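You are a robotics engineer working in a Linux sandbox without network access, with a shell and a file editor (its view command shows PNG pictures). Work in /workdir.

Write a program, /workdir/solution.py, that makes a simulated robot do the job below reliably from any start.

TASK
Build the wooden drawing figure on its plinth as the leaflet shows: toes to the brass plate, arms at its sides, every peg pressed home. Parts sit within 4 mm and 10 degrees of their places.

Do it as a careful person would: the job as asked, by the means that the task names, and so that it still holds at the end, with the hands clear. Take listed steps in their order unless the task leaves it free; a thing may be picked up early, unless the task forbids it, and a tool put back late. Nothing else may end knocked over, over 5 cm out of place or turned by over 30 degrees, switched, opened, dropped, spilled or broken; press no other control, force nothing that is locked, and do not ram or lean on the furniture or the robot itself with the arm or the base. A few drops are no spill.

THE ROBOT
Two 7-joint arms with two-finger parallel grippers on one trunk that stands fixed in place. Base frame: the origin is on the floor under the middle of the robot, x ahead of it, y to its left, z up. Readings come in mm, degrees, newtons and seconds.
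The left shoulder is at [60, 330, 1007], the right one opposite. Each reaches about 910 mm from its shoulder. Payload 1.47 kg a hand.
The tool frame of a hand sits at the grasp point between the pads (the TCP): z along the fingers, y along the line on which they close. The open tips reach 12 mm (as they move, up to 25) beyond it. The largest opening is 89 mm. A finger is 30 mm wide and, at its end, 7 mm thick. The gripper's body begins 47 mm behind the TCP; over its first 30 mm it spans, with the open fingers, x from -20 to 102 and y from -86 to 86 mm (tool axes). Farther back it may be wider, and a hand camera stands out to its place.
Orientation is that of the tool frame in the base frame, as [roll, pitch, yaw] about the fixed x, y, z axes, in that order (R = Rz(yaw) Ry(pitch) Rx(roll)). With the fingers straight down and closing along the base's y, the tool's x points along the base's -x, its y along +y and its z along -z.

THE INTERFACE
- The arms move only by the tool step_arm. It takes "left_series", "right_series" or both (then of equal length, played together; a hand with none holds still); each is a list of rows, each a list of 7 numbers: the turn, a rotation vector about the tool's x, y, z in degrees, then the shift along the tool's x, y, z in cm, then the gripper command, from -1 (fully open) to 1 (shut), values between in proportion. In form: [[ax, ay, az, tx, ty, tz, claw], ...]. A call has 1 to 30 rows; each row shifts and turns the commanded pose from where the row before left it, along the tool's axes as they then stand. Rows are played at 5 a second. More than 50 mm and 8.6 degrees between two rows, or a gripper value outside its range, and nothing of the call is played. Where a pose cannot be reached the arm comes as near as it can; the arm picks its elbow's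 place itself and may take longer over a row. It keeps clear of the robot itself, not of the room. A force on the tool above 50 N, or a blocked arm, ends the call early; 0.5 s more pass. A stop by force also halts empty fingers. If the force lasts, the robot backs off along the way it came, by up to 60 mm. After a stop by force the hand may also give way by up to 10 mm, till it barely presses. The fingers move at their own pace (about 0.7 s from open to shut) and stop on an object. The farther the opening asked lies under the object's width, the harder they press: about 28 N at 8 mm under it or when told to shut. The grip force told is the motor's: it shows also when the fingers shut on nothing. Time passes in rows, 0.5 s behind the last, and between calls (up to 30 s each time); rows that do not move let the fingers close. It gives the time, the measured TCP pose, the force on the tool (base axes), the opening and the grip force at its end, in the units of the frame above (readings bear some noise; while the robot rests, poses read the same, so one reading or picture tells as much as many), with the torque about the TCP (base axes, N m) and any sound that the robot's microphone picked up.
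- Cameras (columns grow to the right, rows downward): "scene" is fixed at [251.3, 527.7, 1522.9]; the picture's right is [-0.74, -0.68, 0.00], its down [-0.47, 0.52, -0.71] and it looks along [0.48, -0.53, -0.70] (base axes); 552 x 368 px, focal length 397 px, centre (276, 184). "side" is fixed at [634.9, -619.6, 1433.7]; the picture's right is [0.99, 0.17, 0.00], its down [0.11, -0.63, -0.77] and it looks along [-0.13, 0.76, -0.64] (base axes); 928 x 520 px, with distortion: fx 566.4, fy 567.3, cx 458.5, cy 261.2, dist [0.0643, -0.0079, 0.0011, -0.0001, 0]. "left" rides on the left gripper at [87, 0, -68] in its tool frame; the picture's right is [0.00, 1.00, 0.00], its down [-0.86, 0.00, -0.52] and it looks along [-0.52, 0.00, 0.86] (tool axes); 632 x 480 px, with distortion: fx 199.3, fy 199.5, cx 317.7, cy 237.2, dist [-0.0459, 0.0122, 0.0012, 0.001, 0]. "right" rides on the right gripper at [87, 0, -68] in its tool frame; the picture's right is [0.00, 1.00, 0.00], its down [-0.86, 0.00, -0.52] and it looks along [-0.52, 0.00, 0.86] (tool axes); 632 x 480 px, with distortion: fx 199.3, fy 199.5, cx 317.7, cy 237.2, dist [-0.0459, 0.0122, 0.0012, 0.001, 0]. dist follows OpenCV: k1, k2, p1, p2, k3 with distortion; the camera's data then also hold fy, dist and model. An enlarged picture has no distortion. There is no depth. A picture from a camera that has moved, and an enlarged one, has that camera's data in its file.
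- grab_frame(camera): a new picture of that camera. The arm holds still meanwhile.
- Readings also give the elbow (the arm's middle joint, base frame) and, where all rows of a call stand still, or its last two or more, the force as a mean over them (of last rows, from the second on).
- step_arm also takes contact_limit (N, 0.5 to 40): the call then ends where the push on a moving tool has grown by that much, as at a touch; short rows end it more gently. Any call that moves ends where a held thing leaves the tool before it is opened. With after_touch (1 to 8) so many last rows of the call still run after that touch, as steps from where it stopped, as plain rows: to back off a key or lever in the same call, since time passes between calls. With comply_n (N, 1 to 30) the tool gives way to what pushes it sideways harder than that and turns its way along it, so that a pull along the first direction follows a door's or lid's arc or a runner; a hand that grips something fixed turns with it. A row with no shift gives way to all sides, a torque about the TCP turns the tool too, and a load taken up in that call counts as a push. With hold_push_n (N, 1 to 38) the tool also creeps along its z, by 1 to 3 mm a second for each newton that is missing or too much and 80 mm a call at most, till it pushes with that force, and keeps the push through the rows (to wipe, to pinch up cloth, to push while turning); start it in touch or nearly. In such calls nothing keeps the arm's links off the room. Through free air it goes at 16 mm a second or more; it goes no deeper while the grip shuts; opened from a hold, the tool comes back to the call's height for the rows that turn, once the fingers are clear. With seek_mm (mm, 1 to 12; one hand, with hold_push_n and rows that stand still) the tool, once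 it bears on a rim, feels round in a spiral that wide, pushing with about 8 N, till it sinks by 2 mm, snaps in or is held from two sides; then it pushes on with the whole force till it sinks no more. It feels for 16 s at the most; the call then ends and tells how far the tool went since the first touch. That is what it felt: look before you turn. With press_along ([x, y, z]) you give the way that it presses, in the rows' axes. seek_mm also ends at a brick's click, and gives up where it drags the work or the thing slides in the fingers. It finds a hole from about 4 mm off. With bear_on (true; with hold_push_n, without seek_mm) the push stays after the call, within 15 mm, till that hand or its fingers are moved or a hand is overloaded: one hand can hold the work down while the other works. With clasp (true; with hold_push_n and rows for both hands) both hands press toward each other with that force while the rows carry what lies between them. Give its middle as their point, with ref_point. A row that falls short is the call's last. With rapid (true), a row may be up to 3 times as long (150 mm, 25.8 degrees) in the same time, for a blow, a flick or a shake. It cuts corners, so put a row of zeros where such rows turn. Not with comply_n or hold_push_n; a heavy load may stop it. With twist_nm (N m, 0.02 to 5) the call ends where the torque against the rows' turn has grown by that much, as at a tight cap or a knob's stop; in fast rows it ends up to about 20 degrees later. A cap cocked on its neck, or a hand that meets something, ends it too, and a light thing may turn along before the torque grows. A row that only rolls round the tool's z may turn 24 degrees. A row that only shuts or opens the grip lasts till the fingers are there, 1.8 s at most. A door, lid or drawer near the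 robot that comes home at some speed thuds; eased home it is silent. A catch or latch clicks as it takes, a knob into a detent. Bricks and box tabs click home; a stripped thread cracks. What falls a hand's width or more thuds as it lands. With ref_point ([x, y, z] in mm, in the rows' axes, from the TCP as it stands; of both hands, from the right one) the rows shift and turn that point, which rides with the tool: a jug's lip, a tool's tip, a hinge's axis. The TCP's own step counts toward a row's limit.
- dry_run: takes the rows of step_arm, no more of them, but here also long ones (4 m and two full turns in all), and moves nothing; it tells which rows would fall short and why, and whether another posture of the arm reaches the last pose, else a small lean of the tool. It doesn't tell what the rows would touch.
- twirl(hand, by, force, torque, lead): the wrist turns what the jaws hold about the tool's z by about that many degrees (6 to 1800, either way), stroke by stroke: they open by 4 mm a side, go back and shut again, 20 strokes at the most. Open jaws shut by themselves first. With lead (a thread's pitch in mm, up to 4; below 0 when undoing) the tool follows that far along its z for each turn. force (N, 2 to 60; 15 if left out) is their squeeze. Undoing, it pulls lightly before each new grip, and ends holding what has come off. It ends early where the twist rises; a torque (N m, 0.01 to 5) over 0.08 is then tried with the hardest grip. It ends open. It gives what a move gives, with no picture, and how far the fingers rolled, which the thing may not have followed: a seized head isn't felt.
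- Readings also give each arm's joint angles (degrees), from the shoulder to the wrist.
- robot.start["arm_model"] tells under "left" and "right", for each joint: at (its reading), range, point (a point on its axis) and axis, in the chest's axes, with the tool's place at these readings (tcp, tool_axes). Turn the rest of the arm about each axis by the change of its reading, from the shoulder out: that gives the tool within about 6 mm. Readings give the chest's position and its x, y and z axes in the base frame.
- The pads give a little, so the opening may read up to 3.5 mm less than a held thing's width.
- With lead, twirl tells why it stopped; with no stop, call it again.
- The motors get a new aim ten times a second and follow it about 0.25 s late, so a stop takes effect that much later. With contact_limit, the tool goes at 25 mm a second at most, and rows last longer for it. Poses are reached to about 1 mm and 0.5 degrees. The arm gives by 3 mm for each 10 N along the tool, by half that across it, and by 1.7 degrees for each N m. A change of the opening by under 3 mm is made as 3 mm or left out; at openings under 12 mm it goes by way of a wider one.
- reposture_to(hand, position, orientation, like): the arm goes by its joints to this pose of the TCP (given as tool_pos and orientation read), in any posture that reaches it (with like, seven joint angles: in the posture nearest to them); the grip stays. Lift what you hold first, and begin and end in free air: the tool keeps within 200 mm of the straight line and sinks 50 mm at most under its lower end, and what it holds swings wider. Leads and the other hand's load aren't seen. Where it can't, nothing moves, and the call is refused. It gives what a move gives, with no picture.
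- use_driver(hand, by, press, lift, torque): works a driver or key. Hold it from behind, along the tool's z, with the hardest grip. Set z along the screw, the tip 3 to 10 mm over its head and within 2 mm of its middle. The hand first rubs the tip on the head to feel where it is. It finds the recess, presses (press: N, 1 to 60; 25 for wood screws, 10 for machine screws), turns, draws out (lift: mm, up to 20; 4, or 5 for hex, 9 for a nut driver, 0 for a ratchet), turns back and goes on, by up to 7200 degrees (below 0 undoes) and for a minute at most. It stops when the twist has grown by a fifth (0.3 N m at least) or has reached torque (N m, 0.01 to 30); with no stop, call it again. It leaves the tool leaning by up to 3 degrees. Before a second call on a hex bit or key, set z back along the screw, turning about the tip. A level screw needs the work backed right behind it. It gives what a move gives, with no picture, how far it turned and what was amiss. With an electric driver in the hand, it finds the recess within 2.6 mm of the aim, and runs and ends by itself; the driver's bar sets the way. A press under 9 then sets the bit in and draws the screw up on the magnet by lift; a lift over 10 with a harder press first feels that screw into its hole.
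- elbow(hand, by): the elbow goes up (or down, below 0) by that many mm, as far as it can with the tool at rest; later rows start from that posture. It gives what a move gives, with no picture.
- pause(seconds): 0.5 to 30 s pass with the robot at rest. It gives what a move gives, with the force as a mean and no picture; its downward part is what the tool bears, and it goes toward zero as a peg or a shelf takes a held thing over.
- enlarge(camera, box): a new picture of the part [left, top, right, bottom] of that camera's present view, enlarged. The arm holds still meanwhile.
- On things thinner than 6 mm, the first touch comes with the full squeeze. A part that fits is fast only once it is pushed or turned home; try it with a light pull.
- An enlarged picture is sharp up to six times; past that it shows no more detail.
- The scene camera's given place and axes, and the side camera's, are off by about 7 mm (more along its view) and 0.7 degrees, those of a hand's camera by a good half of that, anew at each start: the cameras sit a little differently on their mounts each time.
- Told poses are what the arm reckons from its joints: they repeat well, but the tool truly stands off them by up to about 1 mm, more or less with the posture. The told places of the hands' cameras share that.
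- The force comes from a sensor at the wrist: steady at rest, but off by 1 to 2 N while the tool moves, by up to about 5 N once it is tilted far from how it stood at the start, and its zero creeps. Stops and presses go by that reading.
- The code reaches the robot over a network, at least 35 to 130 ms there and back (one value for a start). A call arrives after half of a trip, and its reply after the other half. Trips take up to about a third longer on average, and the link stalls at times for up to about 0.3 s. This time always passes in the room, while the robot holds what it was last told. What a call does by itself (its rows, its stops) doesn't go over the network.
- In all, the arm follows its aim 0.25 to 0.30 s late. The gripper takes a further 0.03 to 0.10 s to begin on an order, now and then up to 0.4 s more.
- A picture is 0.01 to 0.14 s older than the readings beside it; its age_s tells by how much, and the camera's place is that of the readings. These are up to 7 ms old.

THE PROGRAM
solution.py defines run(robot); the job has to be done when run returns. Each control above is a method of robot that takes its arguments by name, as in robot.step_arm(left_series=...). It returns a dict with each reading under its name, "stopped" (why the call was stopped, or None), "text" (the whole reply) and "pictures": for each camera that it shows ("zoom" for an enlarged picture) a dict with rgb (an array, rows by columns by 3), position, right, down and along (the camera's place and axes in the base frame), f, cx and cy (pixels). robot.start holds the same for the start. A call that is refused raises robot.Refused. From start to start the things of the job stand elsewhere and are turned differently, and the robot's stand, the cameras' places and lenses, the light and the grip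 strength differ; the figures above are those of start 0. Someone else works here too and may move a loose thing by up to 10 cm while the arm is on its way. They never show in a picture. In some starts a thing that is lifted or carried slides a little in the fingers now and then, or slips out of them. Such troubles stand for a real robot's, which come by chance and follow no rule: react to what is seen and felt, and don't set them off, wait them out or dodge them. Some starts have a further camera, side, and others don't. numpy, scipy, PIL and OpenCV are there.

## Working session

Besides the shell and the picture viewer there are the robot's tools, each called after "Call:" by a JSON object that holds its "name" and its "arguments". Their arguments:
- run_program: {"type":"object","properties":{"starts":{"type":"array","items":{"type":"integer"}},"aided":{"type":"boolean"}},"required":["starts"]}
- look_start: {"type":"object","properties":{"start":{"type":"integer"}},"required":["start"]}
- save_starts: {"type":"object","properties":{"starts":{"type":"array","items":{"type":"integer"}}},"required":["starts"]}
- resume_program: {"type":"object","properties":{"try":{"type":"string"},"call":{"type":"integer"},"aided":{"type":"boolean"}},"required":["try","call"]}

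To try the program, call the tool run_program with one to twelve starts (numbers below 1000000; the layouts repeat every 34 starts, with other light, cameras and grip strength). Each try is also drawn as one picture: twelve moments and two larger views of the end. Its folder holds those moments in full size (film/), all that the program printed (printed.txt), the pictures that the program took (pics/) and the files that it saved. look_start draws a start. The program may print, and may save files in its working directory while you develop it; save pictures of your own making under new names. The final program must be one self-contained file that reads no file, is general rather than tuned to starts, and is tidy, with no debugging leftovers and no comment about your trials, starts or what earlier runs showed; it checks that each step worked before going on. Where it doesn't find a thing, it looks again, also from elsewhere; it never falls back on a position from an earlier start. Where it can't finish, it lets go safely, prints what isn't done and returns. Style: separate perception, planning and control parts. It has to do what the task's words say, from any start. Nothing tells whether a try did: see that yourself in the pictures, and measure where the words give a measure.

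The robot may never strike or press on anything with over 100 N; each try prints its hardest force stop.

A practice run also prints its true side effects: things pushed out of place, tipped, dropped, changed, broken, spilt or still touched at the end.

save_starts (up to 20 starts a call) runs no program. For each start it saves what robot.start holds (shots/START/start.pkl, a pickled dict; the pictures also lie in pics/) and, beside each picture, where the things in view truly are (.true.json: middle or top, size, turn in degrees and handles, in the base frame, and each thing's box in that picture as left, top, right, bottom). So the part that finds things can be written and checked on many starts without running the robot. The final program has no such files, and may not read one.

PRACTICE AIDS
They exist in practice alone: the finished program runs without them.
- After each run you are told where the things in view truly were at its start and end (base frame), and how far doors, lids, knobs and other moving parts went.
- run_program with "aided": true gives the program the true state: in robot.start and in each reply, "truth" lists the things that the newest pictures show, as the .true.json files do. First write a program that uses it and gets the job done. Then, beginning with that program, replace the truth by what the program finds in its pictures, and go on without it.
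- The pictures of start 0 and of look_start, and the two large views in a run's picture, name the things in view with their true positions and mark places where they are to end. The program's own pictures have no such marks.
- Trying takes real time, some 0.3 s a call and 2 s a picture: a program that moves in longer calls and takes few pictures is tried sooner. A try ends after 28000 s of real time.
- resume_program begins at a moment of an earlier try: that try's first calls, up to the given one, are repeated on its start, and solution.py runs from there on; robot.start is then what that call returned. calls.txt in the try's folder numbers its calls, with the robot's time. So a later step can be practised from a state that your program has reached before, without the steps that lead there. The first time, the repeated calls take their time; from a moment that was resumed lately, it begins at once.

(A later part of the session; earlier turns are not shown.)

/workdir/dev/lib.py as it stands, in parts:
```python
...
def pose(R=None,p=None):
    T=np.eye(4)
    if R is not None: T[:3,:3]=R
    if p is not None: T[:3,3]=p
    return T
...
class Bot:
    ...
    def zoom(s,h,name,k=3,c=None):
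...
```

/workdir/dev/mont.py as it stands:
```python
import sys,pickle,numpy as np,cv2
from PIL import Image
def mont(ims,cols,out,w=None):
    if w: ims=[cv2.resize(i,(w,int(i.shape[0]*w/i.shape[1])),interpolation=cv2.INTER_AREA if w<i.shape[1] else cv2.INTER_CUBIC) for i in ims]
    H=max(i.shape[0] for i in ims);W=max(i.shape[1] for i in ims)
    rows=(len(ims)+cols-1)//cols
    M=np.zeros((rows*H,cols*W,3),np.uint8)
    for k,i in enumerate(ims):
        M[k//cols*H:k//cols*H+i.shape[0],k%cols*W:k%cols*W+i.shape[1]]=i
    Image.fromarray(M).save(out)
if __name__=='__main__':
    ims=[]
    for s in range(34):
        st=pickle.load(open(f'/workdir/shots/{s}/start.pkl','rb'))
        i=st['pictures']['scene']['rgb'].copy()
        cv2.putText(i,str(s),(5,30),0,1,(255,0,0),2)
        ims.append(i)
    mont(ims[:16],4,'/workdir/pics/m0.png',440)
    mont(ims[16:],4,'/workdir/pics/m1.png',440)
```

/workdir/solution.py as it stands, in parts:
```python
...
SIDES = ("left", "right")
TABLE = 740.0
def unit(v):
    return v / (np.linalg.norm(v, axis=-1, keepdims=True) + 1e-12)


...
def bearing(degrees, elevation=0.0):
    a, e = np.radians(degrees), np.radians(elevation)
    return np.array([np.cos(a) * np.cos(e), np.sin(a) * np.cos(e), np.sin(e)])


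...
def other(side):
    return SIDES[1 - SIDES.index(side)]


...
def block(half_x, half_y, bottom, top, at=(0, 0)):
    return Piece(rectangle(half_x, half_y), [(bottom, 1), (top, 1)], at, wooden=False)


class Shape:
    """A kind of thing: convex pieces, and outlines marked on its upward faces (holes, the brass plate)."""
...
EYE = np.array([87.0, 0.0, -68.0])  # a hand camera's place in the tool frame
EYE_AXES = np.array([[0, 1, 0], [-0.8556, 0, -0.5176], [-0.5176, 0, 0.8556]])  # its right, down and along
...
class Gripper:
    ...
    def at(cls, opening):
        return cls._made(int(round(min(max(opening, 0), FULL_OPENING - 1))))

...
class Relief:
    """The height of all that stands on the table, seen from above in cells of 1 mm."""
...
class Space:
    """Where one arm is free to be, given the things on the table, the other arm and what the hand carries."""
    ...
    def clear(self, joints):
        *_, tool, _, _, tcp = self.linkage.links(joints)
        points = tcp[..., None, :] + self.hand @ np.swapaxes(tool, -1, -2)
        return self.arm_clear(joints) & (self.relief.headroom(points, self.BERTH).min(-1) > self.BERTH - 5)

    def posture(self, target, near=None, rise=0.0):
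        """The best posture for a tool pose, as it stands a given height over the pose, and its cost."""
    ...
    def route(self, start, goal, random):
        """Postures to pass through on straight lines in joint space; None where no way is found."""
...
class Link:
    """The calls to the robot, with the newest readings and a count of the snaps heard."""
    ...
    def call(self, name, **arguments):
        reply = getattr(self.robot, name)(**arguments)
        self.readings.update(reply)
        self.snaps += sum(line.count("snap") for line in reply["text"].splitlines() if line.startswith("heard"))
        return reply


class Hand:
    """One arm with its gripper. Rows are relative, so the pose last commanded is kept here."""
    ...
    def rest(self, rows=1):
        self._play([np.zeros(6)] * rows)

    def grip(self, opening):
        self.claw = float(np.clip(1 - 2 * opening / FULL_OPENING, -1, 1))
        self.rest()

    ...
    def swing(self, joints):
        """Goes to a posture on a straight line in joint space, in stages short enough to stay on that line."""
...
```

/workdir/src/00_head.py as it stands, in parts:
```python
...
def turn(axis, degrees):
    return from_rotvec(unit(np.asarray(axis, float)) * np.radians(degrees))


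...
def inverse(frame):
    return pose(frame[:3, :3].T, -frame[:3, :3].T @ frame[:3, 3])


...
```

```bash
cd /workdir; cat src/30_robot.py src/60_space.py src/80_hand.py dev/x1.py dev/load.py
```

```text
FULL_OPENING = 88.8
EYE = np.array([87.0, 0.0, -68.0])  # a hand camera's place in the tool frame
EYE_AXES = np.array([[0, 1, 0], [-0.8556, 0, -0.5176], [-0.5176, 0, 0.8556]])  # its right, down and along


def fingertip(opening):
    """How far the fingers reach beyond the TCP; they swing on parallel links."""
    return np.sqrt(55 ** 2 - (opening / 2 - 8.5) ** 2) - 29.7


class Gripper:
    """The shape of a hand at one opening, in the tool frame."""

    def __init__(self, opening):
        pad, tip = opening / 2, fingertip(opening)
        corner = [np.interp(opening, (0, 20, 40, 60, FULL_OPENING), values)
                  for values in ((53, 61, 69, 77, 86), (-39, -42, -48, -55, -67))]
        plate = [(x, y, z) for x, z in ((15, tip - 38), (15, tip - 3), (12, tip)) for y in (pad, pad + 7)]
        backing = list(itertools.product([8], (pad + 7, pad + 13.5), (tip - 45, tip - 9)))
        inner = [(15, y + dy, z + dz) for y, z in ((pad + 11.5, tip - 45), (20, -75)) for dy, dz in oval(8, 8, 8)]
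        outer = [(7, *point) for point in ((pad + 13.5, tip - 33), corner, (corner[0], corner[1] - 14), (35, -90))]
        self.fingers = [Hull(np.concatenate([np.array(points) * [1, sign, 1], np.array(points) * [-1, sign, 1]]))
                        for points in (plate, backing, inner, outer) for sign in (1, -1)]
        self.hulls = self.fingers + self.palm()
        self.points = np.concatenate([hull.skin(4 if n < 4 else 7) for n, hull in enumerate(self.fingers)]
                                     + [self.palm_points()])
        self.coarse = self.points[np.unique(np.round(self.points / 22), axis=0, return_index=True)[1]]

    @staticmethod
    @functools.cache
    def palm():
        body = [(x, y, z) for xs, z in (((-20, 30), -47), ((-37, 37), -150)) for x in xs for y in (-52, 52)]
        strut = [(x + d, y, z + d) for x, z in ((36, -120), (92, -90)) for d in (-7, 7) for y in (-8, 8)]
        return [Hull(body), Hull.box((-56, -30), (-25, 25), (-121, -80)), Hull(strut + [(30, 0, -128)]),
                Hull([(92 + dx, y, -82 + dz) for dx, dz in oval(21, 21, 8) for y in (-16, 16)]),
                Hull([(*point, z) for point in oval(42, 42, 10) for z in (-150, -200)])]

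    @classmethod
    @functools.cache
    def palm_points(cls):
        return np.concatenate([hull.skin(10) for hull in cls.palm()])

    @classmethod
    def at(cls, opening):
        return cls._made(int(round(min(max(opening, 0), FULL_OPENING - 1))))

    @classmethod
    @functools.cache
    def _made(cls, opening):
        return cls(opening)


def about(axis, angles):
    """Rotations about the y (1) or z (2) axis by an array of angles in radians."""
    i, j = (axis + 1) % 3, (axis + 2) % 3
    result = np.zeros(np.shape(angles) + (3, 3))
    result[..., axis, axis] = 1
    result[..., i, i] = result[..., j, j] = np.cos(angles)
    result[..., j, i] = np.sin(angles)
    result[..., i, j] = -result[..., j, i]
    return result


class Linkage:
    """The kinematics of one arm."""

    UPPER, FORE, HAND = np.array([[52.5, 0, 293], [-77.5, 0, 342.5], [-76, 0, 246.8]])
    FLIP = np.diag([-1.0, -1, 1])
    LIMITS = np.array([(-175, 175), (-116, 118), (-175, 175), (-3, 181), (-175, 175), (-95, 178), (-175, 175)], float)
    SOFTNESS = np.array([0.7, 0.9, 1.25, 1.15, 1.0, 1.4, 1.4]) * 1e-6  # of the joints, in radians for each N mm
    RADII = np.array([75, 80, 70, 65, 75, 65, 55, 55, 68, 52, 48, 58, 52, 30, 42, 42, 24])  # of the balls that wrap it
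    HAND_BALLS = np.array([(0, 0, -175), (0, 0, -115), (0, 0, -60), EYE + (3, 0, -14), (0, 48, -45), (0, -48, -45),
                           (0, 0, 0)])

    def __init__(self, side):
        self.shoulder = np.array([60.0, 330 if side == "left" else -330, 1007])
        self.signs = np.array([-1, 1, -1, 1, -1, 1, -1] if side == "left" else [1] * 7)

    def links(self, joints):
        """The rotations after joints 3, 4, 6 and 7, and the places of elbow, wrist and TCP."""
        a = np.moveaxis(np.radians(joints) * self.signs, -1, 0)
        upper = about(2, a[0]) @ about(1, a[1]) @ about(2, a[2])
        fore = upper @ about(1, a[3])
        hand = fore @ about(2, a[4]) @ about(1, a[5])
        elbow = self.shoulder + upper @ self.UPPER
        wrist = elbow + fore @ self.FORE
        return upper, fore, hand, hand @ about(2, a[6]) @ self.FLIP, elbow, wrist, wrist + hand @ self.HAND

    def tool(self, joints):
        links = self.links(joints)
        return pose(links[3], links[6])

    def balls(self, joints):
        """The middles of the balls that wrap the arm, for an array of postures."""
        upper, fore, hand, tool, elbow, wrist, tcp = self.links(joints)
        base = np.zeros_like(elbow) + self.shoulder
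        arm = [base - 140 * Z, base, base + upper @ [0, 0, 110], base + upper @ [15, 0, 200], elbow,
               elbow + fore @ [-70, 0, 80], elbow + fore @ [-77.5, 0, 170], elbow + fore @ [-77.5, 0, 255], wrist,
               wrist + hand @ [-76, 0, 5]]
        return np.concatenate([np.stack(arm, -2), tcp[..., None, :] + self.HAND_BALLS @ np.swapaxes(tool, -1, -2)], -2)

    def postures(self, target, margin=12.0, step=3.0):
        """Joint angles that reach a tool pose: one for each step of the last joint and each branch."""
        last = np.radians(np.arange(self.LIMITS[6, 0] + margin, self.LIMITS[6, 1] - margin, step))
        hand = target[:3, :3] @ self.FLIP @ about(2, -last)
        line = target[:3, 3] - hand @ self.HAND - self.shoulder
        upper, fore, span = np.linalg.norm(self.UPPER), np.linalg.norm(self.FORE), np.linalg.norm(line, axis=1)
        cosine = (span ** 2 - upper ** 2 - fore ** 2) / (2 * upper * fore)
        bend = np.arccos(np.clip(cosine, -1, 1)) + np.arctan2(*self.UPPER[::2]) - np.arctan2(*self.FORE[::2])
        line, local = unit(line), unit(about(1, -bend) @ self.UPPER + self.FORE)
        along = np.sum(line * hand[:, :, 1], axis=1)
        across = hand[:, :, 1] - along[:, None] * line
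        share = -local[:, 2] * along / (np.linalg.norm(across, axis=1) * np.abs(local[:, 0]) + 1e-9)
        keep = np.tile(np.nonzero((np.abs(cosine) < 1) & (np.abs(share) < 1))[0], 2)
        last, hand, bend, line, local, across, share = (v[keep] for v in (last, hand, bend, line, local, across, share))
        sign = np.repeat([1, -1], len(keep) // 2)
        out = share[:, None] * unit(across) + (sign * np.sqrt(1 - share ** 2))[:, None] * np.cross(line, unit(across))
        z = local[:, 2:] * line + np.abs(local[:, :1]) * out
        x = local[:, :1] * line - np.sign(local[:, :1]) * local[:, 2:] * out
        forearm = np.stack([x, np.cross(z, x), z], -1)
        arm, wrist = forearm @ about(1, -bend), np.swapaxes(forearm, 1, 2) @ hand
        roll, pitch = np.arctan2(-wrist[:, 0, 1], wrist[:, 1, 1]), np.arctan2(-wrist[:, 2, 0], wrist[:, 2, 2])
        joints = np.concatenate([np.stack([
            np.arctan2(flip * arm[:, 1, 2], flip * arm[:, 0, 2]), flip * np.arccos(np.clip(arm[:, 2, 2], -1, 1)),
            np.arctan2(flip * arm[:, 2, 1], -flip * arm[:, 2, 0]), bend, roll, pitch, last], 1) for flip in (1, -1)])
        joints = np.degrees(joints) * self.signs
        return joints[self.slack(joints) > margin]

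    def slack(self, joints):
        """How far the joint that is nearest to one of its ends is from it."""
        return np.minimum(joints - self.LIMITS[:, 0], self.LIMITS[:, 1] - joints).min(-1)

    def jacobian(self, joints):
        *_, tool, _, _, tcp = self.links(joints + np.vstack([np.zeros(7), np.eye(7) * 0.01]))
        return np.c_[tcp[1:] - tcp[0], to_rotvec(tool[1:] @ tool[0].T)].T / np.radians(0.01)

    def follow(self, joints, target):
        """The posture that results when the tool is led straight to a pose nearby; None where it can't follow."""
        scale = np.array([1, 1, 1, 200, 200, 200])
        for _ in range(40):
            now = self.tool(joints)
            error = np.r_[target[:3, 3] - now[:3, 3], to_rotvec(target[:3, :3] @ now[:3, :3].T)] * scale
            size = np.linalg.norm(error)
            if size < 0.2:
                return joints
            jacobian = self.jacobian(joints) * scale[:, None]
            step = jacobian.T @ np.linalg.solve(jacobian @ jacobian.T + 100 * np.eye(6), error * min(1, 30 / size))
            joints = joints + np.degrees(step)
            if self.slack(joints) < 6:
                break
        return None

    def give(self, joints, force, at):
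        """The shift and the rotation vector by which the tool gives way to a force that acts at a point."""
        tool, jacobian = self.tool(joints), self.jacobian(joints)
        moment = np.cross(at - tool[:3, 3], force)
        motion = jacobian @ (self.SOFTNESS * (jacobian.T @ np.r_[force, moment]))
        lengthwise = tool[:3, 2] * (tool[:3, 2] @ force)
        return motion[:3] + 0.32 * lengthwise + 0.18 * (force - lengthwise), motion[3:] + 2.6e-5 * moment


LINKAGES = {side: Linkage(side) for side in SIDES}


# ======================================================================================================================
# PLANNING
# ======================================================================================================================

class Relief:
    """The height of all that stands on the table, seen from above in cells of 1 mm."""

    CORNER, SIZE, COARSE = np.array([200, -700]), (850, 1400), 5

    def __init__(self, things):
        self.heights = np.full(self.SIZE, TABLE, np.float32)
        self.heights[970 - self.CORNER[0]:] = 1010  # the furniture behind the table
        self._grown = {}
        for thing in things:
            for hull in thing.shape.hulls:
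                self._add(hull, thing.pose)

    def _add(self, hull, frame):
        corners = place(frame, hull.corners)[:, :2] - self.CORNER
        low = np.clip(corners.min(0).astype(int) - 1, 0, self.SIZE)
        high = np.clip(corners.max(0).astype(int) + 3, 0, self.SIZE)
        cells = np.stack(np.meshgrid(*map(np.arange, low, high), indexing="ij"), -1) + self.CORNER
        origins = place(inverse(frame), np.dstack([cells, np.zeros(cells.shape[:2])]))
        bottom, top = hull.span(origins, frame[2, :3], 0.2)
        window = self.heights[low[0]:high[0], low[1]:high[1]]
        np.maximum(window, np.where(top > bottom, top, 0), out=window, casting="unsafe")

    def headroom(self, points, margin):
        """How high each point is over all that lies within a margin beside it."""
        cell = 1 if margin < 10 else self.COARSE
        if margin not in self._grown:
            pooled = cv2.dilate(self.heights, np.ones((cell, cell), np.uint8))[::cell, ::cell]
            offsets = np.arange(-int(margin / cell), int(margin / cell) + 1) * cell
            self._grown[margin] = cv2.dilate(pooled, (np.hypot(*np.meshgrid(offsets, offsets)) <= margin).astype(np.uint8))
        heights = self._grown[margin]
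        rows, columns = (np.clip((points[..., n] - self.CORNER[n]) / cell + 0.5, 0, heights.shape[n] - 1).astype(np.int32)
                         for n in (0, 1))
        return points[..., 2] - heights[rows, columns]


def awkwardness(side, joints):
    """A cost for postures: low for a high elbow and for joints that are far from their ends."""
    linkage = LINKAGES[side]
    elbow = linkage.links(joints)[4]
    return ((1300 - elbow[..., 2]) / 120 + (joints[..., 0] / 110) ** 2 + (joints[..., 2] / 90) ** 2
            + 0.4 * (joints[..., 4] / 90) ** 2 + (np.maximum(0, 40 - linkage.slack(joints)) / 14) ** 2
            + (np.maximum(0, 58 - joints[..., 3]) / 12) ** 2 + (np.maximum(0, joints[..., 5] - 110) / 12) ** 2)


class Space:
    """Where one arm is free to be, given the things on the table, the other arm and what the hand carries."""

    BERTH = 22  # kept around the hand on its way through the air
    POST = np.array([30.0, 0.0])

    def __init__(self, side, relief, other_joints=None, opening=FULL_OPENING, load=None):
        self.side, self.linkage, self.relief = side, LINKAGES[side], relief
        self.other_balls = None if other_joints is None else LINKAGES[other(side)].balls(other_joints)
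        self.hand = np.concatenate([Gripper.at(opening).coarse] + ([] if load is None else [load]))

    def arm_clear(self, joints):
        """Whether the links keep off the room, the other arm and each other."""
        balls, radii = self.linkage.balls(joints), Linkage.RADII
        links, sizes = balls[..., 3:10, :], radii[3:10]
        clear = ((self.relief.headroom(links, 60) > sizes + 8) & (self.relief.headroom(links, 85) > sizes / 2)).all(-1)
        clear &= (np.linalg.norm(balls[..., 2:, :2] - self.POST, axis=-1) > radii[2:] + 70).all(-1)
        clear &= (gaps(balls[..., 8:, :], radii[8:], balls[..., :4, :], radii[:4]) > 0).all((-1, -2))
        clear &= (gaps(balls[..., 11:, :], radii[11:], balls[..., 4:7, :], radii[4:7]) > 0).all((-1, -2))
        if self.other_balls is not None:
            clear &= (gaps(balls, radii, self.other_balls, radii) > 25).all((-1, -2))
        return clear

    def rise_needed(self, tool):
        """How far the hand has to go up from a pose to be in free air."""
        return max(0.0, self.BERTH + 3 - self.relief.headroom(place(tool, self.hand), self.BERTH + 5).min())

    def clear(self, joints):
        *_, tool, _, _, tcp = self.linkage.links(joints)
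        points = tcp[..., None, :] + self.hand @ np.swapaxes(tool, -1, -2)
        return self.arm_clear(joints) & (self.relief.headroom(points, self.BERTH).min(-1) > self.BERTH - 5)

    def posture(self, target, near=None, rise=0.0):
        """The best posture for a tool pose, as it stands a given height over the pose, and its cost."""
        joints = self.linkage.postures(target)
        joints = joints[self.arm_clear(joints)]
        costs = awkwardness(self.side, joints)
        if near is not None:
            costs = costs + (((joints - near) / [90, 90, 90, 120, 150, 150, 200]) ** 2).sum(-1)
        for n in np.argsort(costs)[:6:2]:
            above = self.linkage.follow(joints[n], shifted(target, rise * Z)) if rise else joints[n]
            if above is not None and self.arm_clear(above) and np.abs(above - joints[n]).max() < 30 + rise / 3:
                return above, costs[n]
        return None, np.inf

    def passable(self, a, b):
        count = int(np.abs((b - a) * [1, 1, 1, 1, 0.6, 0.6, 0.3]).max() / 1.5) + 2
        return self.clear(np.linspace(a, b, count + 1)[1:-1]).all()

    def route(self, start, goal, random):
        """Postures to pass through on straight lines in joint space; None where no way is found."""
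        if self.passable(start, goal):
            return [goal]
        trees = [[start]], [[goal]]
        for attempt in range(600):
            grown, far = trees[attempt % 2], trees[1 - attempt % 2]
            branch = grown[random.integers(len(grown)) if attempt > 40 else 0]
            if attempt % 4 < 2:
                shift = random.normal(0, 50, 3) + (-40, 0, 90)
                node = self.linkage.follow(branch[-1], shifted(self.linkage.tool(branch[-1]), shift))
            else:
                node = branch[-1] + (far[0][0] - branch[-1]) * random.uniform(0, 0.6) + random.normal(0, 15, 7)
            if node is None or self.linkage.slack(node) < 8 or not self.clear(node) or not self.passable(branch[-1], node):
                continue
            grown.append(branch + [node])
            for twig in (far[0], far[-1]):
                if self.passable(node, twig[-1]):
                    path = grown[-1] + twig[::-1]
                    return self._straightened(path[::-1] if attempt % 2 else path)
        return None

    def _straightened(self, path):
        result, here = [], 0
        while here < len(path) - 1:
            here = next(n for n in range(len(path) - 1, here, -1) if n == here + 1 or self.passable(path[here], path[n]))
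            result.append(path[here])
        return result


def gaps(a, a_radii, b, b_radii):
    return np.linalg.norm(a[..., :, None, :] - b[..., None, :, :], axis=-1) - a_radii[:, None] - b_radii


# ======================================================================================================================
# CONTROL
# ======================================================================================================================

class Setback(Exception):
    """A step did not go as planned; the job looks again and tries anew."""


class Link:
    """The calls to the robot, with the newest readings and a count of the snaps heard."""

    def __init__(self, robot):
        self.robot = robot
        self.readings = dict(robot.start)
        self.snaps = 0

    def call(self, name, **arguments):
        reply = getattr(self.robot, name)(**arguments)
        self.readings.update(reply)
        self.snaps += sum(line.count("snap") for line in reply["text"].splitlines() if line.startswith("heard"))
        return reply


class Hand:
    """One arm with its gripper. Rows are relative, so the pose last commanded is kept here."""

    def __init__(self, link, side):
        self.link, self.side, self.linkage = link, side, LINKAGES[side]
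        self.aim = self.tool
        self.claw = 1 - 2 * min(self.opening / FULL_OPENING, 1)
        self.held = None  # the thing in the fingers
        self.hold = None  # its pose in the tool frame

    def _reading(self, name):
        return np.array(self.link.readings[f"{self.side}_{name}"], float)

    @property
    def tool(self):
        roll, pitch, yaw = self._reading("orientation")
        return pose(turn(Z, yaw) @ turn(Y, pitch) @ turn(X, roll), self._reading("tool_pos"))

    @property
    def joints(self):
        return self._reading("joint angles")

    @property
    def opening(self):
        return float(self._reading("opening"))

    @property
    def force(self):
        return self._reading("ft_force")

    def _play(self, rows, **options):
        rows = [[float(value) for value in (*row, self.claw)] for row in rows]
        return self.link.call("step_arm", **{f"{self.side}_series": rows}, **options)["stopped"]

    def rest(self, rows=1):
        self._play([np.zeros(6)] * rows)

    def grip(self, opening):
        self.claw = float(np.clip(1 - 2 * opening / FULL_OPENING, -1, 1))
        self.rest()

    def glide(self, target, step=25.0, **options):
        """Moves the aim on a straight line, by at most so many mm a row. Gives the reason if the arm was stopped."""
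        start = self.aim
        spin, shift = to_rotvec(start[:3, :3].T @ target[:3, :3]), target[:3, 3] - start[:3, 3]
        count = int(max(np.linalg.norm(shift) / step, np.degrees(np.linalg.norm(spin)) / 4)) + 1
        rows = [np.r_[np.degrees(spin), (start[:3, :3] @ from_rotvec(spin * n / count)).T @ shift / 10] / count
                for n in range(count)] + [np.zeros(6)]
        for first in range(0, len(rows), 30):
            stopped = self._play(rows[first:first + 30], **options)
            if stopped:
                self.rest(2)
                self.aim = self.tool
                return stopped
        self.aim = target
        return None

    def move(self, target, step=25.0, **options):
        """Goes straight to a pose through free air, and checks that it got there."""
        stopped = self.glide(target, step, **options)
        distance, angle = apart(self.tool, target)
        if stopped or distance > 3 or angle > 2:
            self.aim = self.tool
            raise Setback(f"the {self.side} hand was held up: {stopped or 'out of reach'}")

    def swing(self, joints):
        """Goes to a posture on a straight line in joint space, in stages short enough to stay on that line."""
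        start = self.joints
        count = int(np.abs((joints - start) / [60, 50, 70, 60, 110, 70, 200]).max()) + 1
        for stage in np.linspace(start, joints, count + 1)[1:]:
            target = self.linkage.tool(stage)
            r = target[:3, :3]
            pitch = np.arctan2(-r[2, 0], np.hypot(r[0, 0], r[1, 0]))
            angles = np.degrees([np.arctan2(r[2, 1], r[2, 2]), pitch, np.arctan2(r[1, 0], r[0, 0])])
            try:
                stopped = self.link.call("reposture_to", hand=self.side, position=target[:3, 3].tolist(),
                                         orientation=angles.tolist(), like=stage.tolist())["stopped"]
            except self.link.robot.Refused as refusal:
                raise Setback(f"the {self.side} arm refused a posture: {refusal}") from None
            self.aim = target
            if stopped or apart(self.tool, target)[0] > 5:
                self.rest(2)
                self.aim = self.tool
                raise Setback(f"the {self.side} arm was held up: {stopped}")

import pickle,time
@dataclass
class Th:
    shape:object
    pose:object
def toolR(yaw,tilt=0): return turn(Z,yaw)@np.diag([1.,-1,-1])@turn(Y,tilt)
def run(robot):
    link=Link(robot);H={s:Hand(link,s) for s in SIDES};rng=np.random.default_rng(0)
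    relief=Relief([Th(Shape('a',[block(300,500,0,180)],spacing=50),pose(None,[720,0,TABLE])),Th(Shape('a',[block(100,300,0,270)],spacing=50),pose(None,[880,200,TABLE]))])
    out=[]
    def goto(s,T):
        h=H[s];sp=Space(s,relief,H[other(s)].joints,h.opening);q,c=sp.posture(T,h.joints)
        if q is None: print('no posture',s,T[:3,3]);return False
        r=sp.route(h.joints,q,rng)
        if r is None: print('no route');return False
        for x in r:
            try: h.swing(x)
            except Setback as e: print(e,np.round(h.joints),np.round(x));return False
        return True
    def shot(s,box):
        r=link.call('enlarge',camera=s,box=box);d=dict(r['pictures']['zoom']);d.update(cam=s,truth=r.get('truth'),box=box,tools={a:H[a].tool for a in SIDES},openings={a:H[a].opening for a in SIDES},joints={a:H[a].joints for a in SIDES})
        d['rgb']=cv2.imencode('.png',d['rgb'])[1];out.append(d)
    for s,sg in(('left',1),('right',-1)):
        goto(s,pose(toolR(0,20),[350,sg*380,1100]))
    for s,sg in(('left',1),('right',-1)):
        for x,y,tilt in((420,370,44),(420,110,44),(690,110,6),(690,370,6)):
            R=toolR(0,tilt);T=pose(R,np.array([x,sg*y,1065.])-R@EYE)
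            if goto(s,T):
                H[s].rest()
                for box in([2,42,318,282],[316,42,632,282]): shot(s,box)
        goto(s,pose(toolR(0,20),[350,sg*380,1100]))
    pickle.dump(out,open('survey.pkl','wb'))
import glob,sys,pickle,time
sys.path.insert(0,'/workdir/dev')
for _f in sorted(glob.glob('/workdir/src/*.py')): exec(compile(open(_f).read(),_f,'exec'))
from mont import mont
np.set_printoptions(precision=2,suppress=True,linewidth=200)
```

View /workdir/start0/pics/000_side.png

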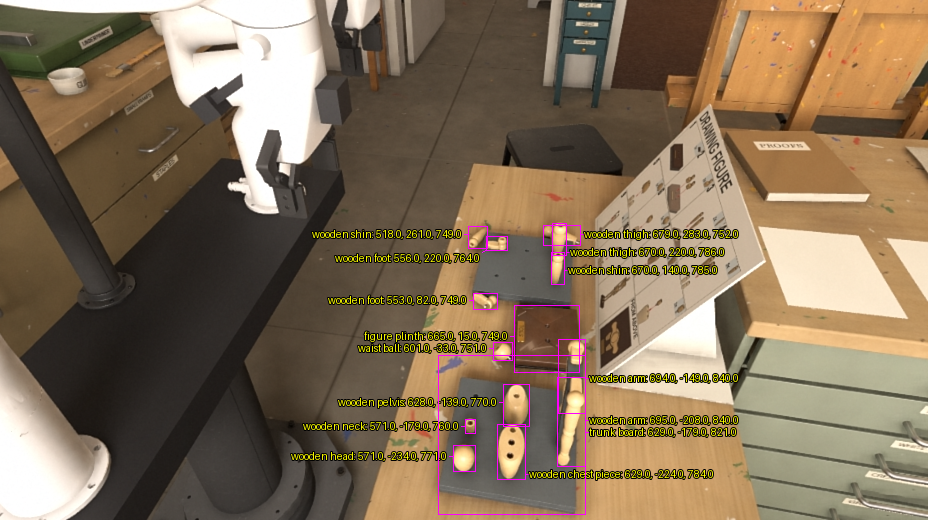

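```bash
cd /workdir; cat dev/truth.py dev/mont.py; ls runs/020_start0 runs/020_start0/pics | head -50; df -h /workdir | tail -1; python3 - <<'E'
import pickle
d=pickle.load(open('runs/020_start0/survey.pkl','rb'))
print(d[0].keys()); 
for t in (d[0]['truth'] or [])[:3]: print(t)
E
```

```text
import json,glob,pickle,sys
def truth(s):
    best={}
    lists=[json.load(open(f))['things'] for f in sorted(glob.glob(f'/workdir/shots/{s}/pics/*.true.json'))]
    out=[]
    for l in lists:
        for t in l:
            k=(t['name'],tuple(t['centre']))
            if k not in best: best[k]=t
    return list(best.values())
if __name__=='__main__':
  for s in sys.argv[1:]:
    st=pickle.load(open(f'/workdir/shots/{s}/start.pkl','rb'))
    print('---',s,list(st['pictures']), st['chest position'], st['left_tool_pos'],st['right_tool_pos'], st['pictures']['scene']['position'], st['pictures']['left']['f'], st['pictures']['left']['rgb'].shape,st['pictures']['scene']['rgb'].shape)
    for t in sorted(truth(s),key=lambda t:t['name']):
        print('  %-20s'%t['name'],t['centre'],t['size'],t['yaw'],t['tilt'],t['foot_top_z'])
import sys,pickle,numpy as np,cv2
from PIL import Image
def mont(ims,cols,out,w=None):
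    if w: ims=[cv2.resize(i,(w,int(i.shape[0]*w/i.shape[1])),interpolation=cv2.INTER_AREA if w<i.shape[1] else cv2.INTER_CUBIC) for i in ims]
    H=max(i.shape[0] for i in ims);W=max(i.shape[1] for i in ims)
    rows=(len(ims)+cols-1)//cols
    M=np.zeros((rows*H,cols*W,3),np.uint8)
    for k,i in enumerate(ims):
        M[k//cols*H:k//cols*H+i.shape[0],k%cols*W:k%cols*W+i.shape[1]]=i
    Image.fromarray(M).save(out)
if __name__=='__main__':
    ims=[]
    for s in range(34):
        st=pickle.load(open(f'/workdir/shots/{s}/start.pkl','rb'))
        i=st['pictures']['scene']['rgb'].copy()
        cv2.putText(i,str(s),(5,30),0,1,(255,0,0),2)
        ims.append(i)
    mont(ims[:16],4,'/workdir/pics/m0.png',440)
    mont(ims[16:],4,'/workdir/pics/m1.png',440)
runs/020_start0:
calls.txt
film
film.png
pics
printed.txt
solution.py
survey.pkl

runs/020_start0/pics:
000_left.json
000_left.png
000_right.json
000_right.png
000_scene.json
000_scene.png
000_side.json
000_side.png
008_zoom.json
008_zoom.png
009_zoom.json
009_zoom.png
012_zoom.json
012_zoom.png
013_zoom.json
013_zoom.png
018_zoom.json
018_zoom.png
019_zoom.json
019_zoom.png
023_zoom.json
023_zoom.png
024_zoom.json
024_zoom.png
031_zoom.json
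031_zoom.png
032_zoom.json
032_zoom.png
036_zoom.json
036_zoom.png
037_zoom.json
037_zoom.png
042_zoom.json
042_zoom.png
043_zoom.json
043_zoom.png
046_zoom.json
046_zoom.png
047_zoom.json
047_zoom.png
/dev/vda        252G  2.1G   80G   3% /
dict_keys(['position', 'right', 'down', 'along', 'f', 'cx', 'cy', 'age_s', 'rgb', 'cam', 'truth', 'box', 'tools', 'openings', 'joints'])
{'name': 'figure plinth', 'centre': [665.0, 15.0, 749.0], 'size': [122.0, 102.0, 18.0], 'yaw': -86.0, 'tilt': 0, 'foot_top_z': [740.0, 758.0]}
{'name': 'wooden pelvis', 'centre': [628.0, -139.0, 770.0], 'size': [55.0, 35.0, 42.0], 'yaw': -90.0, 'tilt': 0, 'foot_top_z': [749.0, 791.0]}
{'name': 'wooden arm', 'centre': [694.0, -149.0, 840.0], 'size': [36.0, 19.0, 147.0], 'yaw': 90.0, 'tilt': 0, 'foot_top_z': [767.0, 914.0]}
```

```bash
cd /workdir; python3 - <<'E'
exec(open('dev/load.py').read())
import glob,json
from PIL import Image
seen=set()
for f in sorted(glob.glob('runs/*/pics/*zoom.json')):
    j=json.load(open(f)); sz=Image.open(f[:-5]+'.png').size
    if sz not in seen:
        seen.add(sz); print(f,sz,j.get('f'),j.get('cx'),j.get('cy'))
d=pickle.load(open('runs/020_start0/survey.pkl','rb'))
mont([cv2.imdecode(x['rgb'],1) for x in d],4,'pics/a.png',400)
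E
grep -h enlarge runs/016_start116/calls.txt | head -5
```

```text
runs/003_start0/pics/001_zoom.json (552, 368) 696.3 426.7 182.2
runs/003_start0/pics/004_zoom.json (632, 479) 650.8 351.9 -156.3
runs/003_start0/pics/005_zoom.json (928, 518) 1298.6 335.0 -65.7
4 8.9 s enlarge
6 12.1 s enlarge
8 15.8 s enlarge
10 18.0 s enlarge
353 410.4 s enlarge
```

View /workdir/pics/a.png

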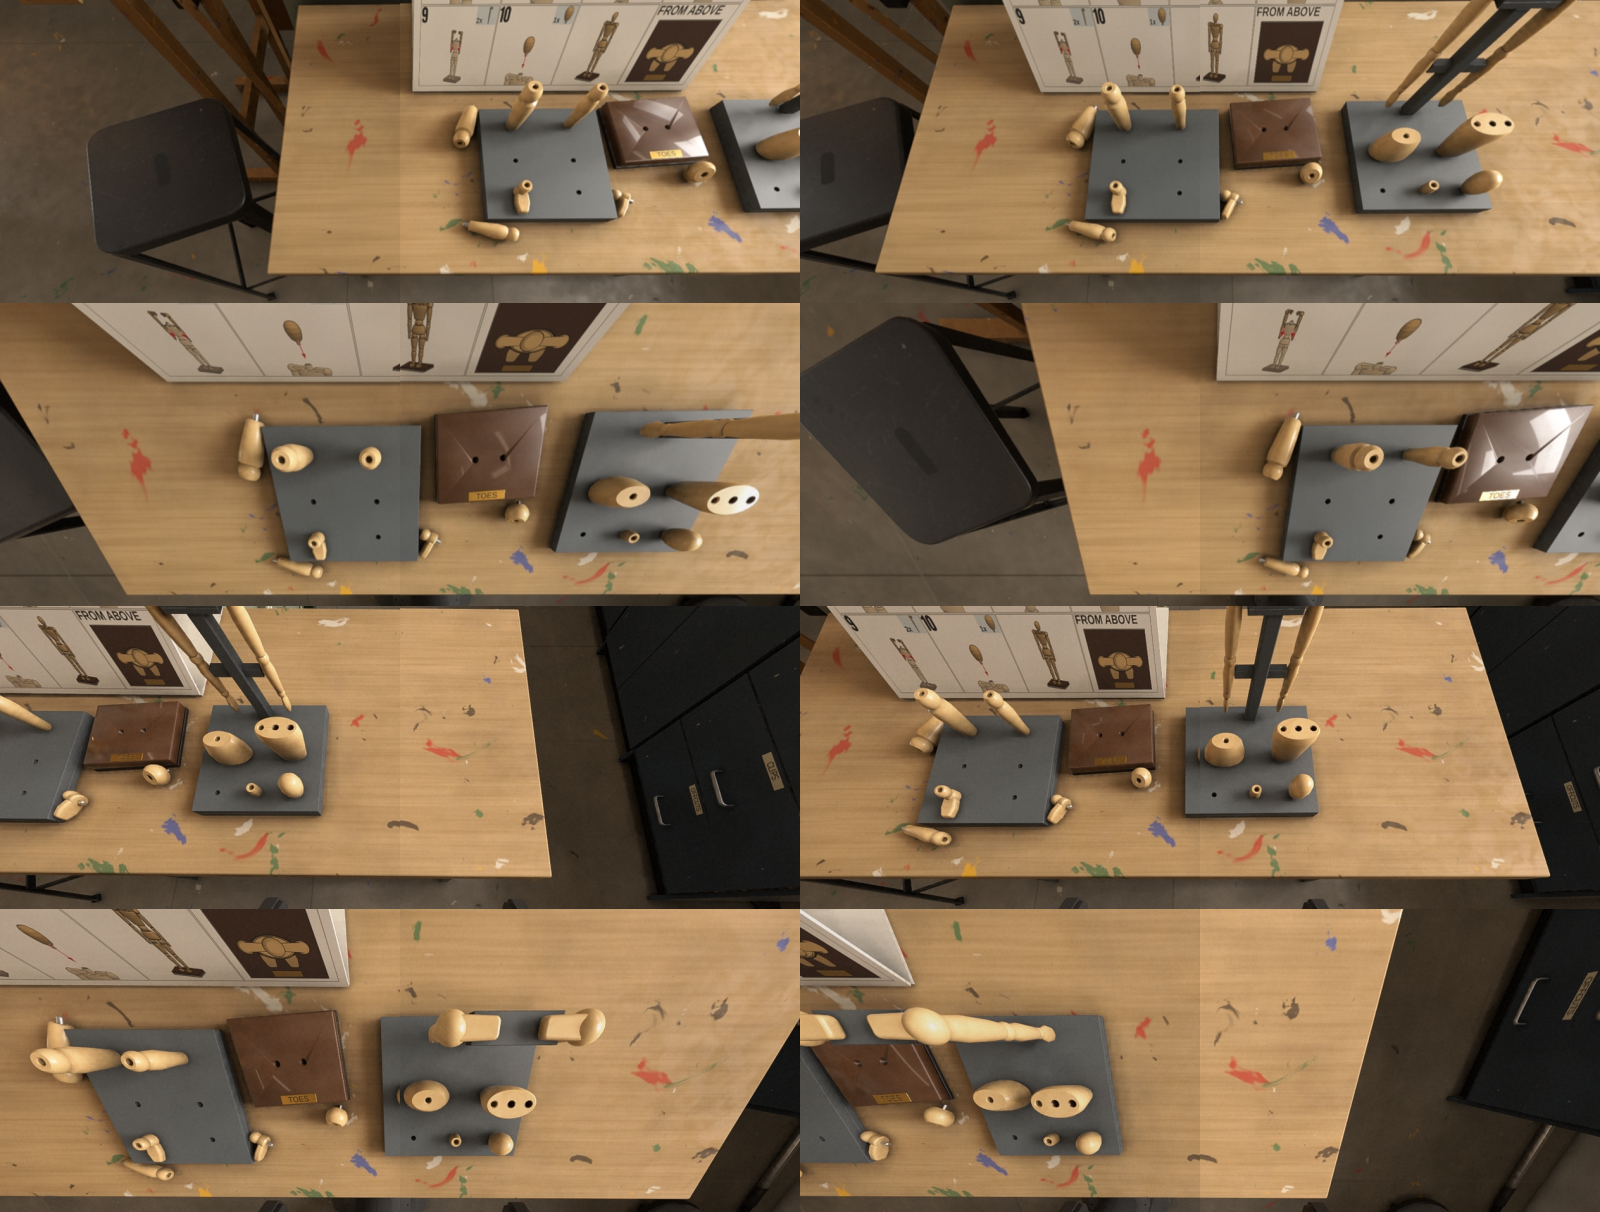

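```bash
cd /workdir; python3 - <<'E'
exec(open('dev/load.py').read())
np.set_printoptions(precision=4)
for s in (0,1,2,3,7,20):
    st=pickle.load(open(f'shots/{s}/start.pkl','rb'))
    p=st['pictures']['left'];print(s,p['rgb'].shape,{k:p[k] for k in p if k in('f','fy','cx','cy','dist','model')})
    r,pp,y=st['left_orientation'];T=pose(turn(Z,y)@turn(Y,pp)@turn(X,r),st['left_tool_pos'])
    C=pose(np.stack([p['right'],p['down'],p['along']],1),p['position']);M=inverse(T)@C;print('   ',M[:3,3],M[:3,2],st['chest position'])
d=pickle.load(open('runs/020_start0/survey.pkl','rb'))
print({k:d[0][k] for k in ('position','right','down','along','f','cx','cy')})
E
cat runs/020_start0/calls.txt | tail -3; sed -n 1,60p dev/lib.py | cut -c1-170
```

```text
0 (480, 632, 3) {'f': 199.3, 'cx': 317.7, 'cy': 237.2, 'fy': 199.5, 'dist': array([-0.0459,  0.0122,  0.0012,  0.001 ,  0.    ]), 'model': 'radial'}
    [ 86.4  -0.2 -67.7] [-0.5176  0.0014  0.8556] [0.1, 0.0, 1006.9]
1 (480, 632, 3) {'f': 199.3, 'cx': 317.7, 'cy': 237.2, 'fy': 199.5, 'dist': array([-0.0459,  0.0122,  0.0012,  0.001 ,  0.    ]), 'model': 'radial'}
    [ 86.4     -0.3176 -67.3995] [-0.517 -0.     0.856] [-0.1, 0.1, 1007.0]
2 (480, 632, 3) {'f': 199.3, 'cx': 317.7, 'cy': 237.2, 'fy': 199.5, 'dist': array([-0.0459,  0.0122,  0.0012,  0.001 ,  0.    ]), 'model': 'radial'}
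    [ 86.7   0.2 -67.4] [-0.5176  0.      0.8556] [-0.0, 0.0, 1007.1]
3 (480, 632, 3) {'f': 199.3, 'cx': 317.7, 'cy': 237.2, 'fy': 199.5, 'dist': array([-0.0459,  0.0122,  0.0012,  0.001 ,  0.    ]), 'model': 'radial'}
    [ 86.4      0.0827 -67.2002] [-0.5177  0.0003  0.8556] [0.0, 0.0, 1007.0]
7 (480, 632, 3) {'f': 199.3, 'cx': 317.7, 'cy': 237.2, 'fy': 199.5, 'dist': array([-0.0459,  0.0122,  0.0012,  0.001 ,  0.    ]), 'model': 'radial'}
    [ 86.3005   0.1191 -67.4999] [-0.5167  0.0001  0.8562] [0.0, 0.2, 1006.8]
20 (480, 632, 3) {'f': 199.3, 'cx': 317.7, 'cy': 237.2, 'fy': 199.5, 'dist': array([-0.0459,  0.0122,  0.0012,  0.001 ,  0.    ]), 'model': 'radial'}
    [ 87.    0.3 -67.7] [-0.5176  0.0007  0.8557] [0.0, -0.2, 1007.0]
{'position': array([ 420. ,  369.7, 1064. ]), 'right': array([-0.003 , -1.    , -0.0024]), 'down': array([-0.9747,  0.0034, -0.2236]), 'along': array([ 0.2236,  0.0017, -0.9747]), 'f': 380.3, 'cx': 628.8, 'cy': 391.2}
40 45.7 s enlarge
41 47.3 s reposture_to
42 49.5 s reposture_to
import time, pickle
import numpy as np
from scipy.spatial.transform import Rotation as Rot
from PIL import Image

def pose(R=None,p=None):
    T=np.eye(4)
    if R is not None: T[:3,:3]=R
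    if p is not None: T[:3,3]=p
    return T
def rot(axis,deg):
    a=np.eye(3)['xyz'.index(axis)] if isinstance(axis,str) else np.asarray(axis,float)/np.linalg.norm(axis)
    return Rot.from_rotvec(a*np.radians(deg)).as_matrix()
def toolR(yaw,tilt=0):
    """yaw: heading of tool +x when upright; tilt>0 camera up"""
    return rot('z',yaw)@np.diag([1.,-1,-1])@rot('y',tilt)
CAMP=np.array([87.,0,-68]); CAMD=np.array([-0.5175,0,0.8557])
class Bot:
    def __init__(s,robot):
        s.r=robot; s.last=dict(robot.start); s.claw={'left':-1.,'right':-1.}; s.n=0; s.log=[]
    def upd(s,r):
        s.last.update(r); return r
    def T(s,h):
        return pose(Rot.from_euler('xyz',s.last[h+'_orientation'],degrees=True).as_matrix(),s.last[h+'_tool_pos'])
    def rows(s,h,T1,mm=40,deg=8,T0=None):
        T0=s.T(h) if T0 is None else T0
        rv=Rot.from_matrix(T0[:3,:3].T@T1[:3,:3]).as_rotvec()
        d=T1[:3,3]-T0[:3,3]
        n=max(1,int(np.ceil(max(np.linalg.norm(d)/mm,np.degrees(np.linalg.norm(rv))/deg))))
        out=[]
        for i in range(n):
            R=T0[:3,:3]@Rot.from_rotvec(rv*i/n).as_matrix()
            out.append([*np.degrees(rv/n),*(R.T@d/n/10),s.claw[h]])
        return [[float(v) for v in r] for r in out]
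    def move(s,h,T1,mm=40,deg=8,**kw):
        rows=s.rows(h,T1,mm,deg)
        for i in range(0,len(rows),30):
            r=s.upd(s.r.step_arm(**{h+'_series':rows[i:i+30]},**kw))
            if r['stopped']: print('STOP',r['stopped']); break
        return r
    def err(s,h,T1):
        T=s.T(h); return np.round(T[:3,3]-T1[:3,3],2), round(float(np.degrees(Rot.from_matrix(T[:3,:3].T@T1[:3,:3]).magnitude())),2)
    def grip(s,h,w):
        s.claw[h]=float(np.clip(1-2*w/88.8,-1,1))
        return s.upd(s.r.step_arm(**{h+'_series':[[0,0,0,0,0,0,s.claw[h]]]}))
    def repose(s,h,T1,like=None):
        kw={} if like is None else {'like':[float(v) for v in like]}
        return s.upd(s.r.reposture_to(hand=h,position=[float(v) for v in T1[:3,3]],orientation=[float(v) for v in Rot.from_matrix(T1[:3,:3]).as_euler('xyz',degrees=True)]
    def view(s,target,yaw,tilt,dist):
        R=toolR(yaw,tilt); c=np.array(target,float)-R@CAMD*dist
        return pose(R,c-R@CAMP)
    def zoom(s,h,name,k=3,c=None):
        p=s.r.start['pictures'][h]; H,W=p['rgb'].shape[:2]
        cx,cy=(p['cx'],p['cy']) if c is None else c
        w,hh=W/k/2,H/k/2
        cx=min(max(cx,w),W-w); cy=min(max(cy,hh),H-hh)
        r=s.r.enlarge(camera=h,box=[cx-w,cy-hh,cx+w,cy+hh])
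        d=dict(r['pictures']['zoom']); d['cam']=h; d['truth']=r.get('truth')
        for a in('left','right'): d['T'+a]=s.T(a); d['open'+a]=s.last[a+'_opening']; d['q'+a]=s.last[a+'_joint angles']
        pickle.dump(d,open(name+'.pkl','wb'))
```

```bash
cd /workdir; cat > dev/x2.py <<'E'

import pickle,time
@dataclass
class Th:
    shape:object
    pose:object
def camera_tool(eye, target, up, lift=18.0):
    sight = unit(target - eye)
    right = unit(np.cross(sight, up))
    local = np.cos(np.radians(lift)) * EYE_AXES[2] - np.sin(np.radians(lift)) * EYE_AXES[1]
    rotation = np.stack([right, sight, np.cross(right, sight)], 1) @ np.stack([Y, local, np.cross(Y, local)])
    return pose(rotation, eye - rotation @ EYE)
def run(robot):
    link=Link(robot);H={s:Hand(link,s) for s in SIDES};rng=np.random.default_rng(0)
    relief=Relief([Th(Shape('a',[block(300,500,0,180)],spacing=50),pose(None,[720,0,TABLE])),Th(Shape('a',[block(100,300,0,270)],spacing=50),pose(None,[880,200,TABLE]))])
    out=[];tr={}
    def goto(s,T):
        h=H[s];sp=Space(s,relief,H[other(s)].joints,h.opening);q,c=sp.posture(T,h.joints)
        if q is None or not sp.clear(q): return False
        r=sp.route(h.joints,q,rng)
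        if r is None: print('no route');return False
        for x in r:
            try: h.swing(x)
            except Setback as e: print(e);return False
        return True
    def shot(s,zoom,tag,at=(317.7,172)):
        w,h=316/zoom,240/zoom;y=max(at[1],h)
        r=link.call('enlarge',camera=s,box=[at[0]-w,y-h,at[0]+w,y+h]);d=dict(r['pictures']['zoom']);d.update(cam=s,tag=tag,truth=r.get('truth'),tools={a:H[a].tool for a in SIDES},openings={a:H[a].opening for a in SIDES},joints={a:H[a].joints for a in SIDES})
        for t in r.get('truth') or []: tr[(t['name'],tuple(t['centre']))]=t
        d['rgb']=cv2.imencode('.png',d['rgb'])[1];out.append(d)
    def park(s):
        sg=1 if s=='left' else -1
        goto(s,pose(np.diag([1.,-1,-1])@turn(Y,20),[350,sg*380,1100]))
    park('right')
    for s,sg in(('left',1),('right',-1)):
        m=np.array([1,sg,1.])
        for eye,tg,up in(((390,70,1040),(630,200,750),(0,0,1)),((670,60,1085),(620,90,750),(1,-1,0)),((640,320,1085),(615,260,750),(1,1,0)),((420,420,1030),(620,170,750),(0,0,1))):
            if goto(s,camera_tool(eye*m,tg*m,up*m)):
                H[s].rest();shot(s,1.9,'survey')
            else: print('skipped',s,eye)
        H[s].grip(40);shot(s,3,'fingers',(317.7,300));H[s].grip(88.8)
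        park(s)
    things=[]
    for t in tr.values():
        if t['name'].startswith('wooden'): continue
        sz=t['size'];things.append(Th(Shape('a',[block(sz[0]/2,sz[1]/2,-sz[2]/2,sz[2]/2)],spacing=50),pose(turn(Z,t['yaw']),t['centre'])))
    things.append(Th(Shape('a',[block(300,500,0,75)],spacing=50),pose(None,[720,0,TABLE])))
    leg=[t for t in tr.values() if 'leg' in t['name']][0]
    things.append(Th(Shape('a',[block(110,230,0,270)],spacing=50),pose(None,[leg['centre'][0]+225,leg['centre'][1],TABLE])))
    relief=Relief(things)
    lying=[t for t in tr.values() if t['name'].startswith('wooden') and t['tilt']>8]
    for s,sg in(('left',1),('right',-1)):
        for t in lying:
            c=np.array(t['centre'],float)
            if c[1]*sg<0 or (c[1]==0 and sg<0): continue
            for azs,el in(((140,160,120,100),55),((-120,-140,-100,-160),70)):
                for az,dist in itertools.product(azs,(230,270,320)):
                    if goto(s,camera_tool(c+dist*bearing(az,el),c,Z)):
                        H[s].rest();shot(s,min(6,316/199.3*dist/70),'close');break
        park(s)
    print(len(out),'pictures')
    pickle.dump(out,open('survey.pkl','wb'))
E
cat src/*.py dev/x2.py > solution.py; python3 dev/truth.py 0 | cut -c1-120
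```

```text
--- 0 ['scene', 'right', 'left', 'side'] [0.1, 0.0, 1006.9] [348.4, 179.4, 1124.8] [373.6, -114.6, 1090.8] [ 251.3  527.
  figure plinth        [665.0, 15.0, 749.0] [122.0, 102.0, 18.0] -86.0 0 [740.0, 758.0]
  trunk board          [629.0, -179.0, 821.0] [170.0, 170.0, 163.0] -90.0 0 [740.0, 903.0]
  waist ball           [601.0, -33.0, 751.0] [28.0, 28.0, 28.0] 106.0 53 [727.0, 776.0]
  wooden arm           [694.0, -149.0, 840.0] [36.0, 19.0, 147.0] 90.0 0 [767.0, 914.0]
  wooden arm           [695.0, -208.0, 840.0] [36.0, 19.0, 147.0] -90.0 0 [767.0, 914.0]
  wooden chest piece   [629.0, -224.0, 784.0] [55.0, 33.0, 54.0] -90.0 0 [757.0, 811.0]
  wooden foot          [556.0, 220.0, 764.0] [18.0, 38.0, 30.0] -90.0 0 [749.0, 779.0]
  wooden foot          [553.0, 82.0, 749.0] [18.0, 38.0, 30.0] 21.0 94 [737.0, 760.0]
  wooden head          [571.0, -234.0, 771.0] [28.0, 28.0, 45.0] -90.0 0 [749.0, 794.0]
  wooden neck          [571.0, -179.0, 760.0] [15.0, 15.0, 23.0] -90.0 0 [749.0, 772.0]
  wooden pelvis        [628.0, -139.0, 770.0] [55.0, 35.0, 42.0] -90.0 0 [749.0, 791.0]
  wooden shin          [518.0, 261.0, 749.0] [20.0, 20.0, 72.0] 146.0 85 [733.0, 764.0]
  wooden shin          [670.0, 140.0, 785.0] [20.0, 20.0, 72.0] -90.0 0 [749.0, 821.0]
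  wooden thigh         [670.0, 220.0, 786.0] [26.0, 26.0, 74.0] -90.0 0 [749.0, 823.0]
  wooden thigh         [679.0, 283.0, 752.0] [26.0, 26.0, 74.0] 53.0 85 [732.0, 771.0]
```

Call:
{"name": "run_program", "arguments": {"starts": [1], "aided": true}}

```text
start 1: the program ran to its end; ended at 83 s after 61 calls; force stops 0; side effects: none; picture: runs/021_start1/film.png
truly, at the start (base frame, mm): figure plinth middle [621.0, -47.0, 749.0], turned 27.0 degrees; wooden pelvis middle [603.0, -204.0, 770.0], turned -83.0 degrees; wooden arm middle [670.0, -206.0, 840.0], turned 97.0 degrees; wooden arm middle [677.0, -265.0, 840.0], turned -83.0 degrees; wooden foot middle [556.0, 170.0, 764.0], turned -90.0 degrees; wooden shin middle [539.0, 251.0, 749.0], turned 175.0 degrees; wooden thigh middle [670.0, 170.0, 786.0], turned -90.0 degrees; wooden foot middle [556.0, 90.0, 764.0], turned -90.0 degrees; wooden shin middle [600.0, 230.0, 749.0], turned 55.0 degrees; wooden thigh middle [692.0, 242.0, 752.0], turned -120.0 degrees; waist ball middle [544.0, -89.0, 751.0], turned -89.0 degrees; wooden chest piece middle [701.0, -332.0, 765.0], turned 41.0 degrees; wooden neck middle [550.0, -251.0, 760.0], turned -83.0 degrees; wooden head middle [558.0, -306.0, 771.0], turned -83.0 degrees
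truly, at the end (base frame, mm): figure plinth middle [621.0, -47.0, 749.0], turned 27.0 degrees; wooden pelvis middle [603.0, -204.0, 770.0], turned -83.0 degrees; wooden arm middle [670.0, -206.0, 840.0], turned 97.0 degrees; wooden arm middle [677.0, -265.0, 840.0], turned -83.0 degrees; wooden foot middle [556.0, 170.0, 764.0], turned -90.0 degrees; wooden shin middle [539.0, 251.0, 749.0], turned 175.0 degrees; wooden thigh middle [670.0, 170.0, 786.0], turned -90.0 degrees; wooden foot middle [556.0, 90.0, 764.0], turned -90.0 degrees; wooden shin middle [600.0, 230.0, 749.0], turned 55.0 degrees; wooden thigh middle [692.0, 242.0, 752.0], turned -120.0 degrees; waist ball middle [544.0, -89.0, 751.0], turned -89.0 degrees; wooden chest piece middle [701.0, -332.0, 765.0], turned 41.0 degrees; wooden neck middle [550.0, -251.0, 760.0], turned -83.0 degrees; wooden head middle [558.0, -306.0, 771.0], turned -83.0 degrees
skipped left (390, 70, 1040)
skipped left (420, 420, 1030)
skipped right (390, 70, 1040)
skipped right (420, 420, 1030)
13 pictures
```

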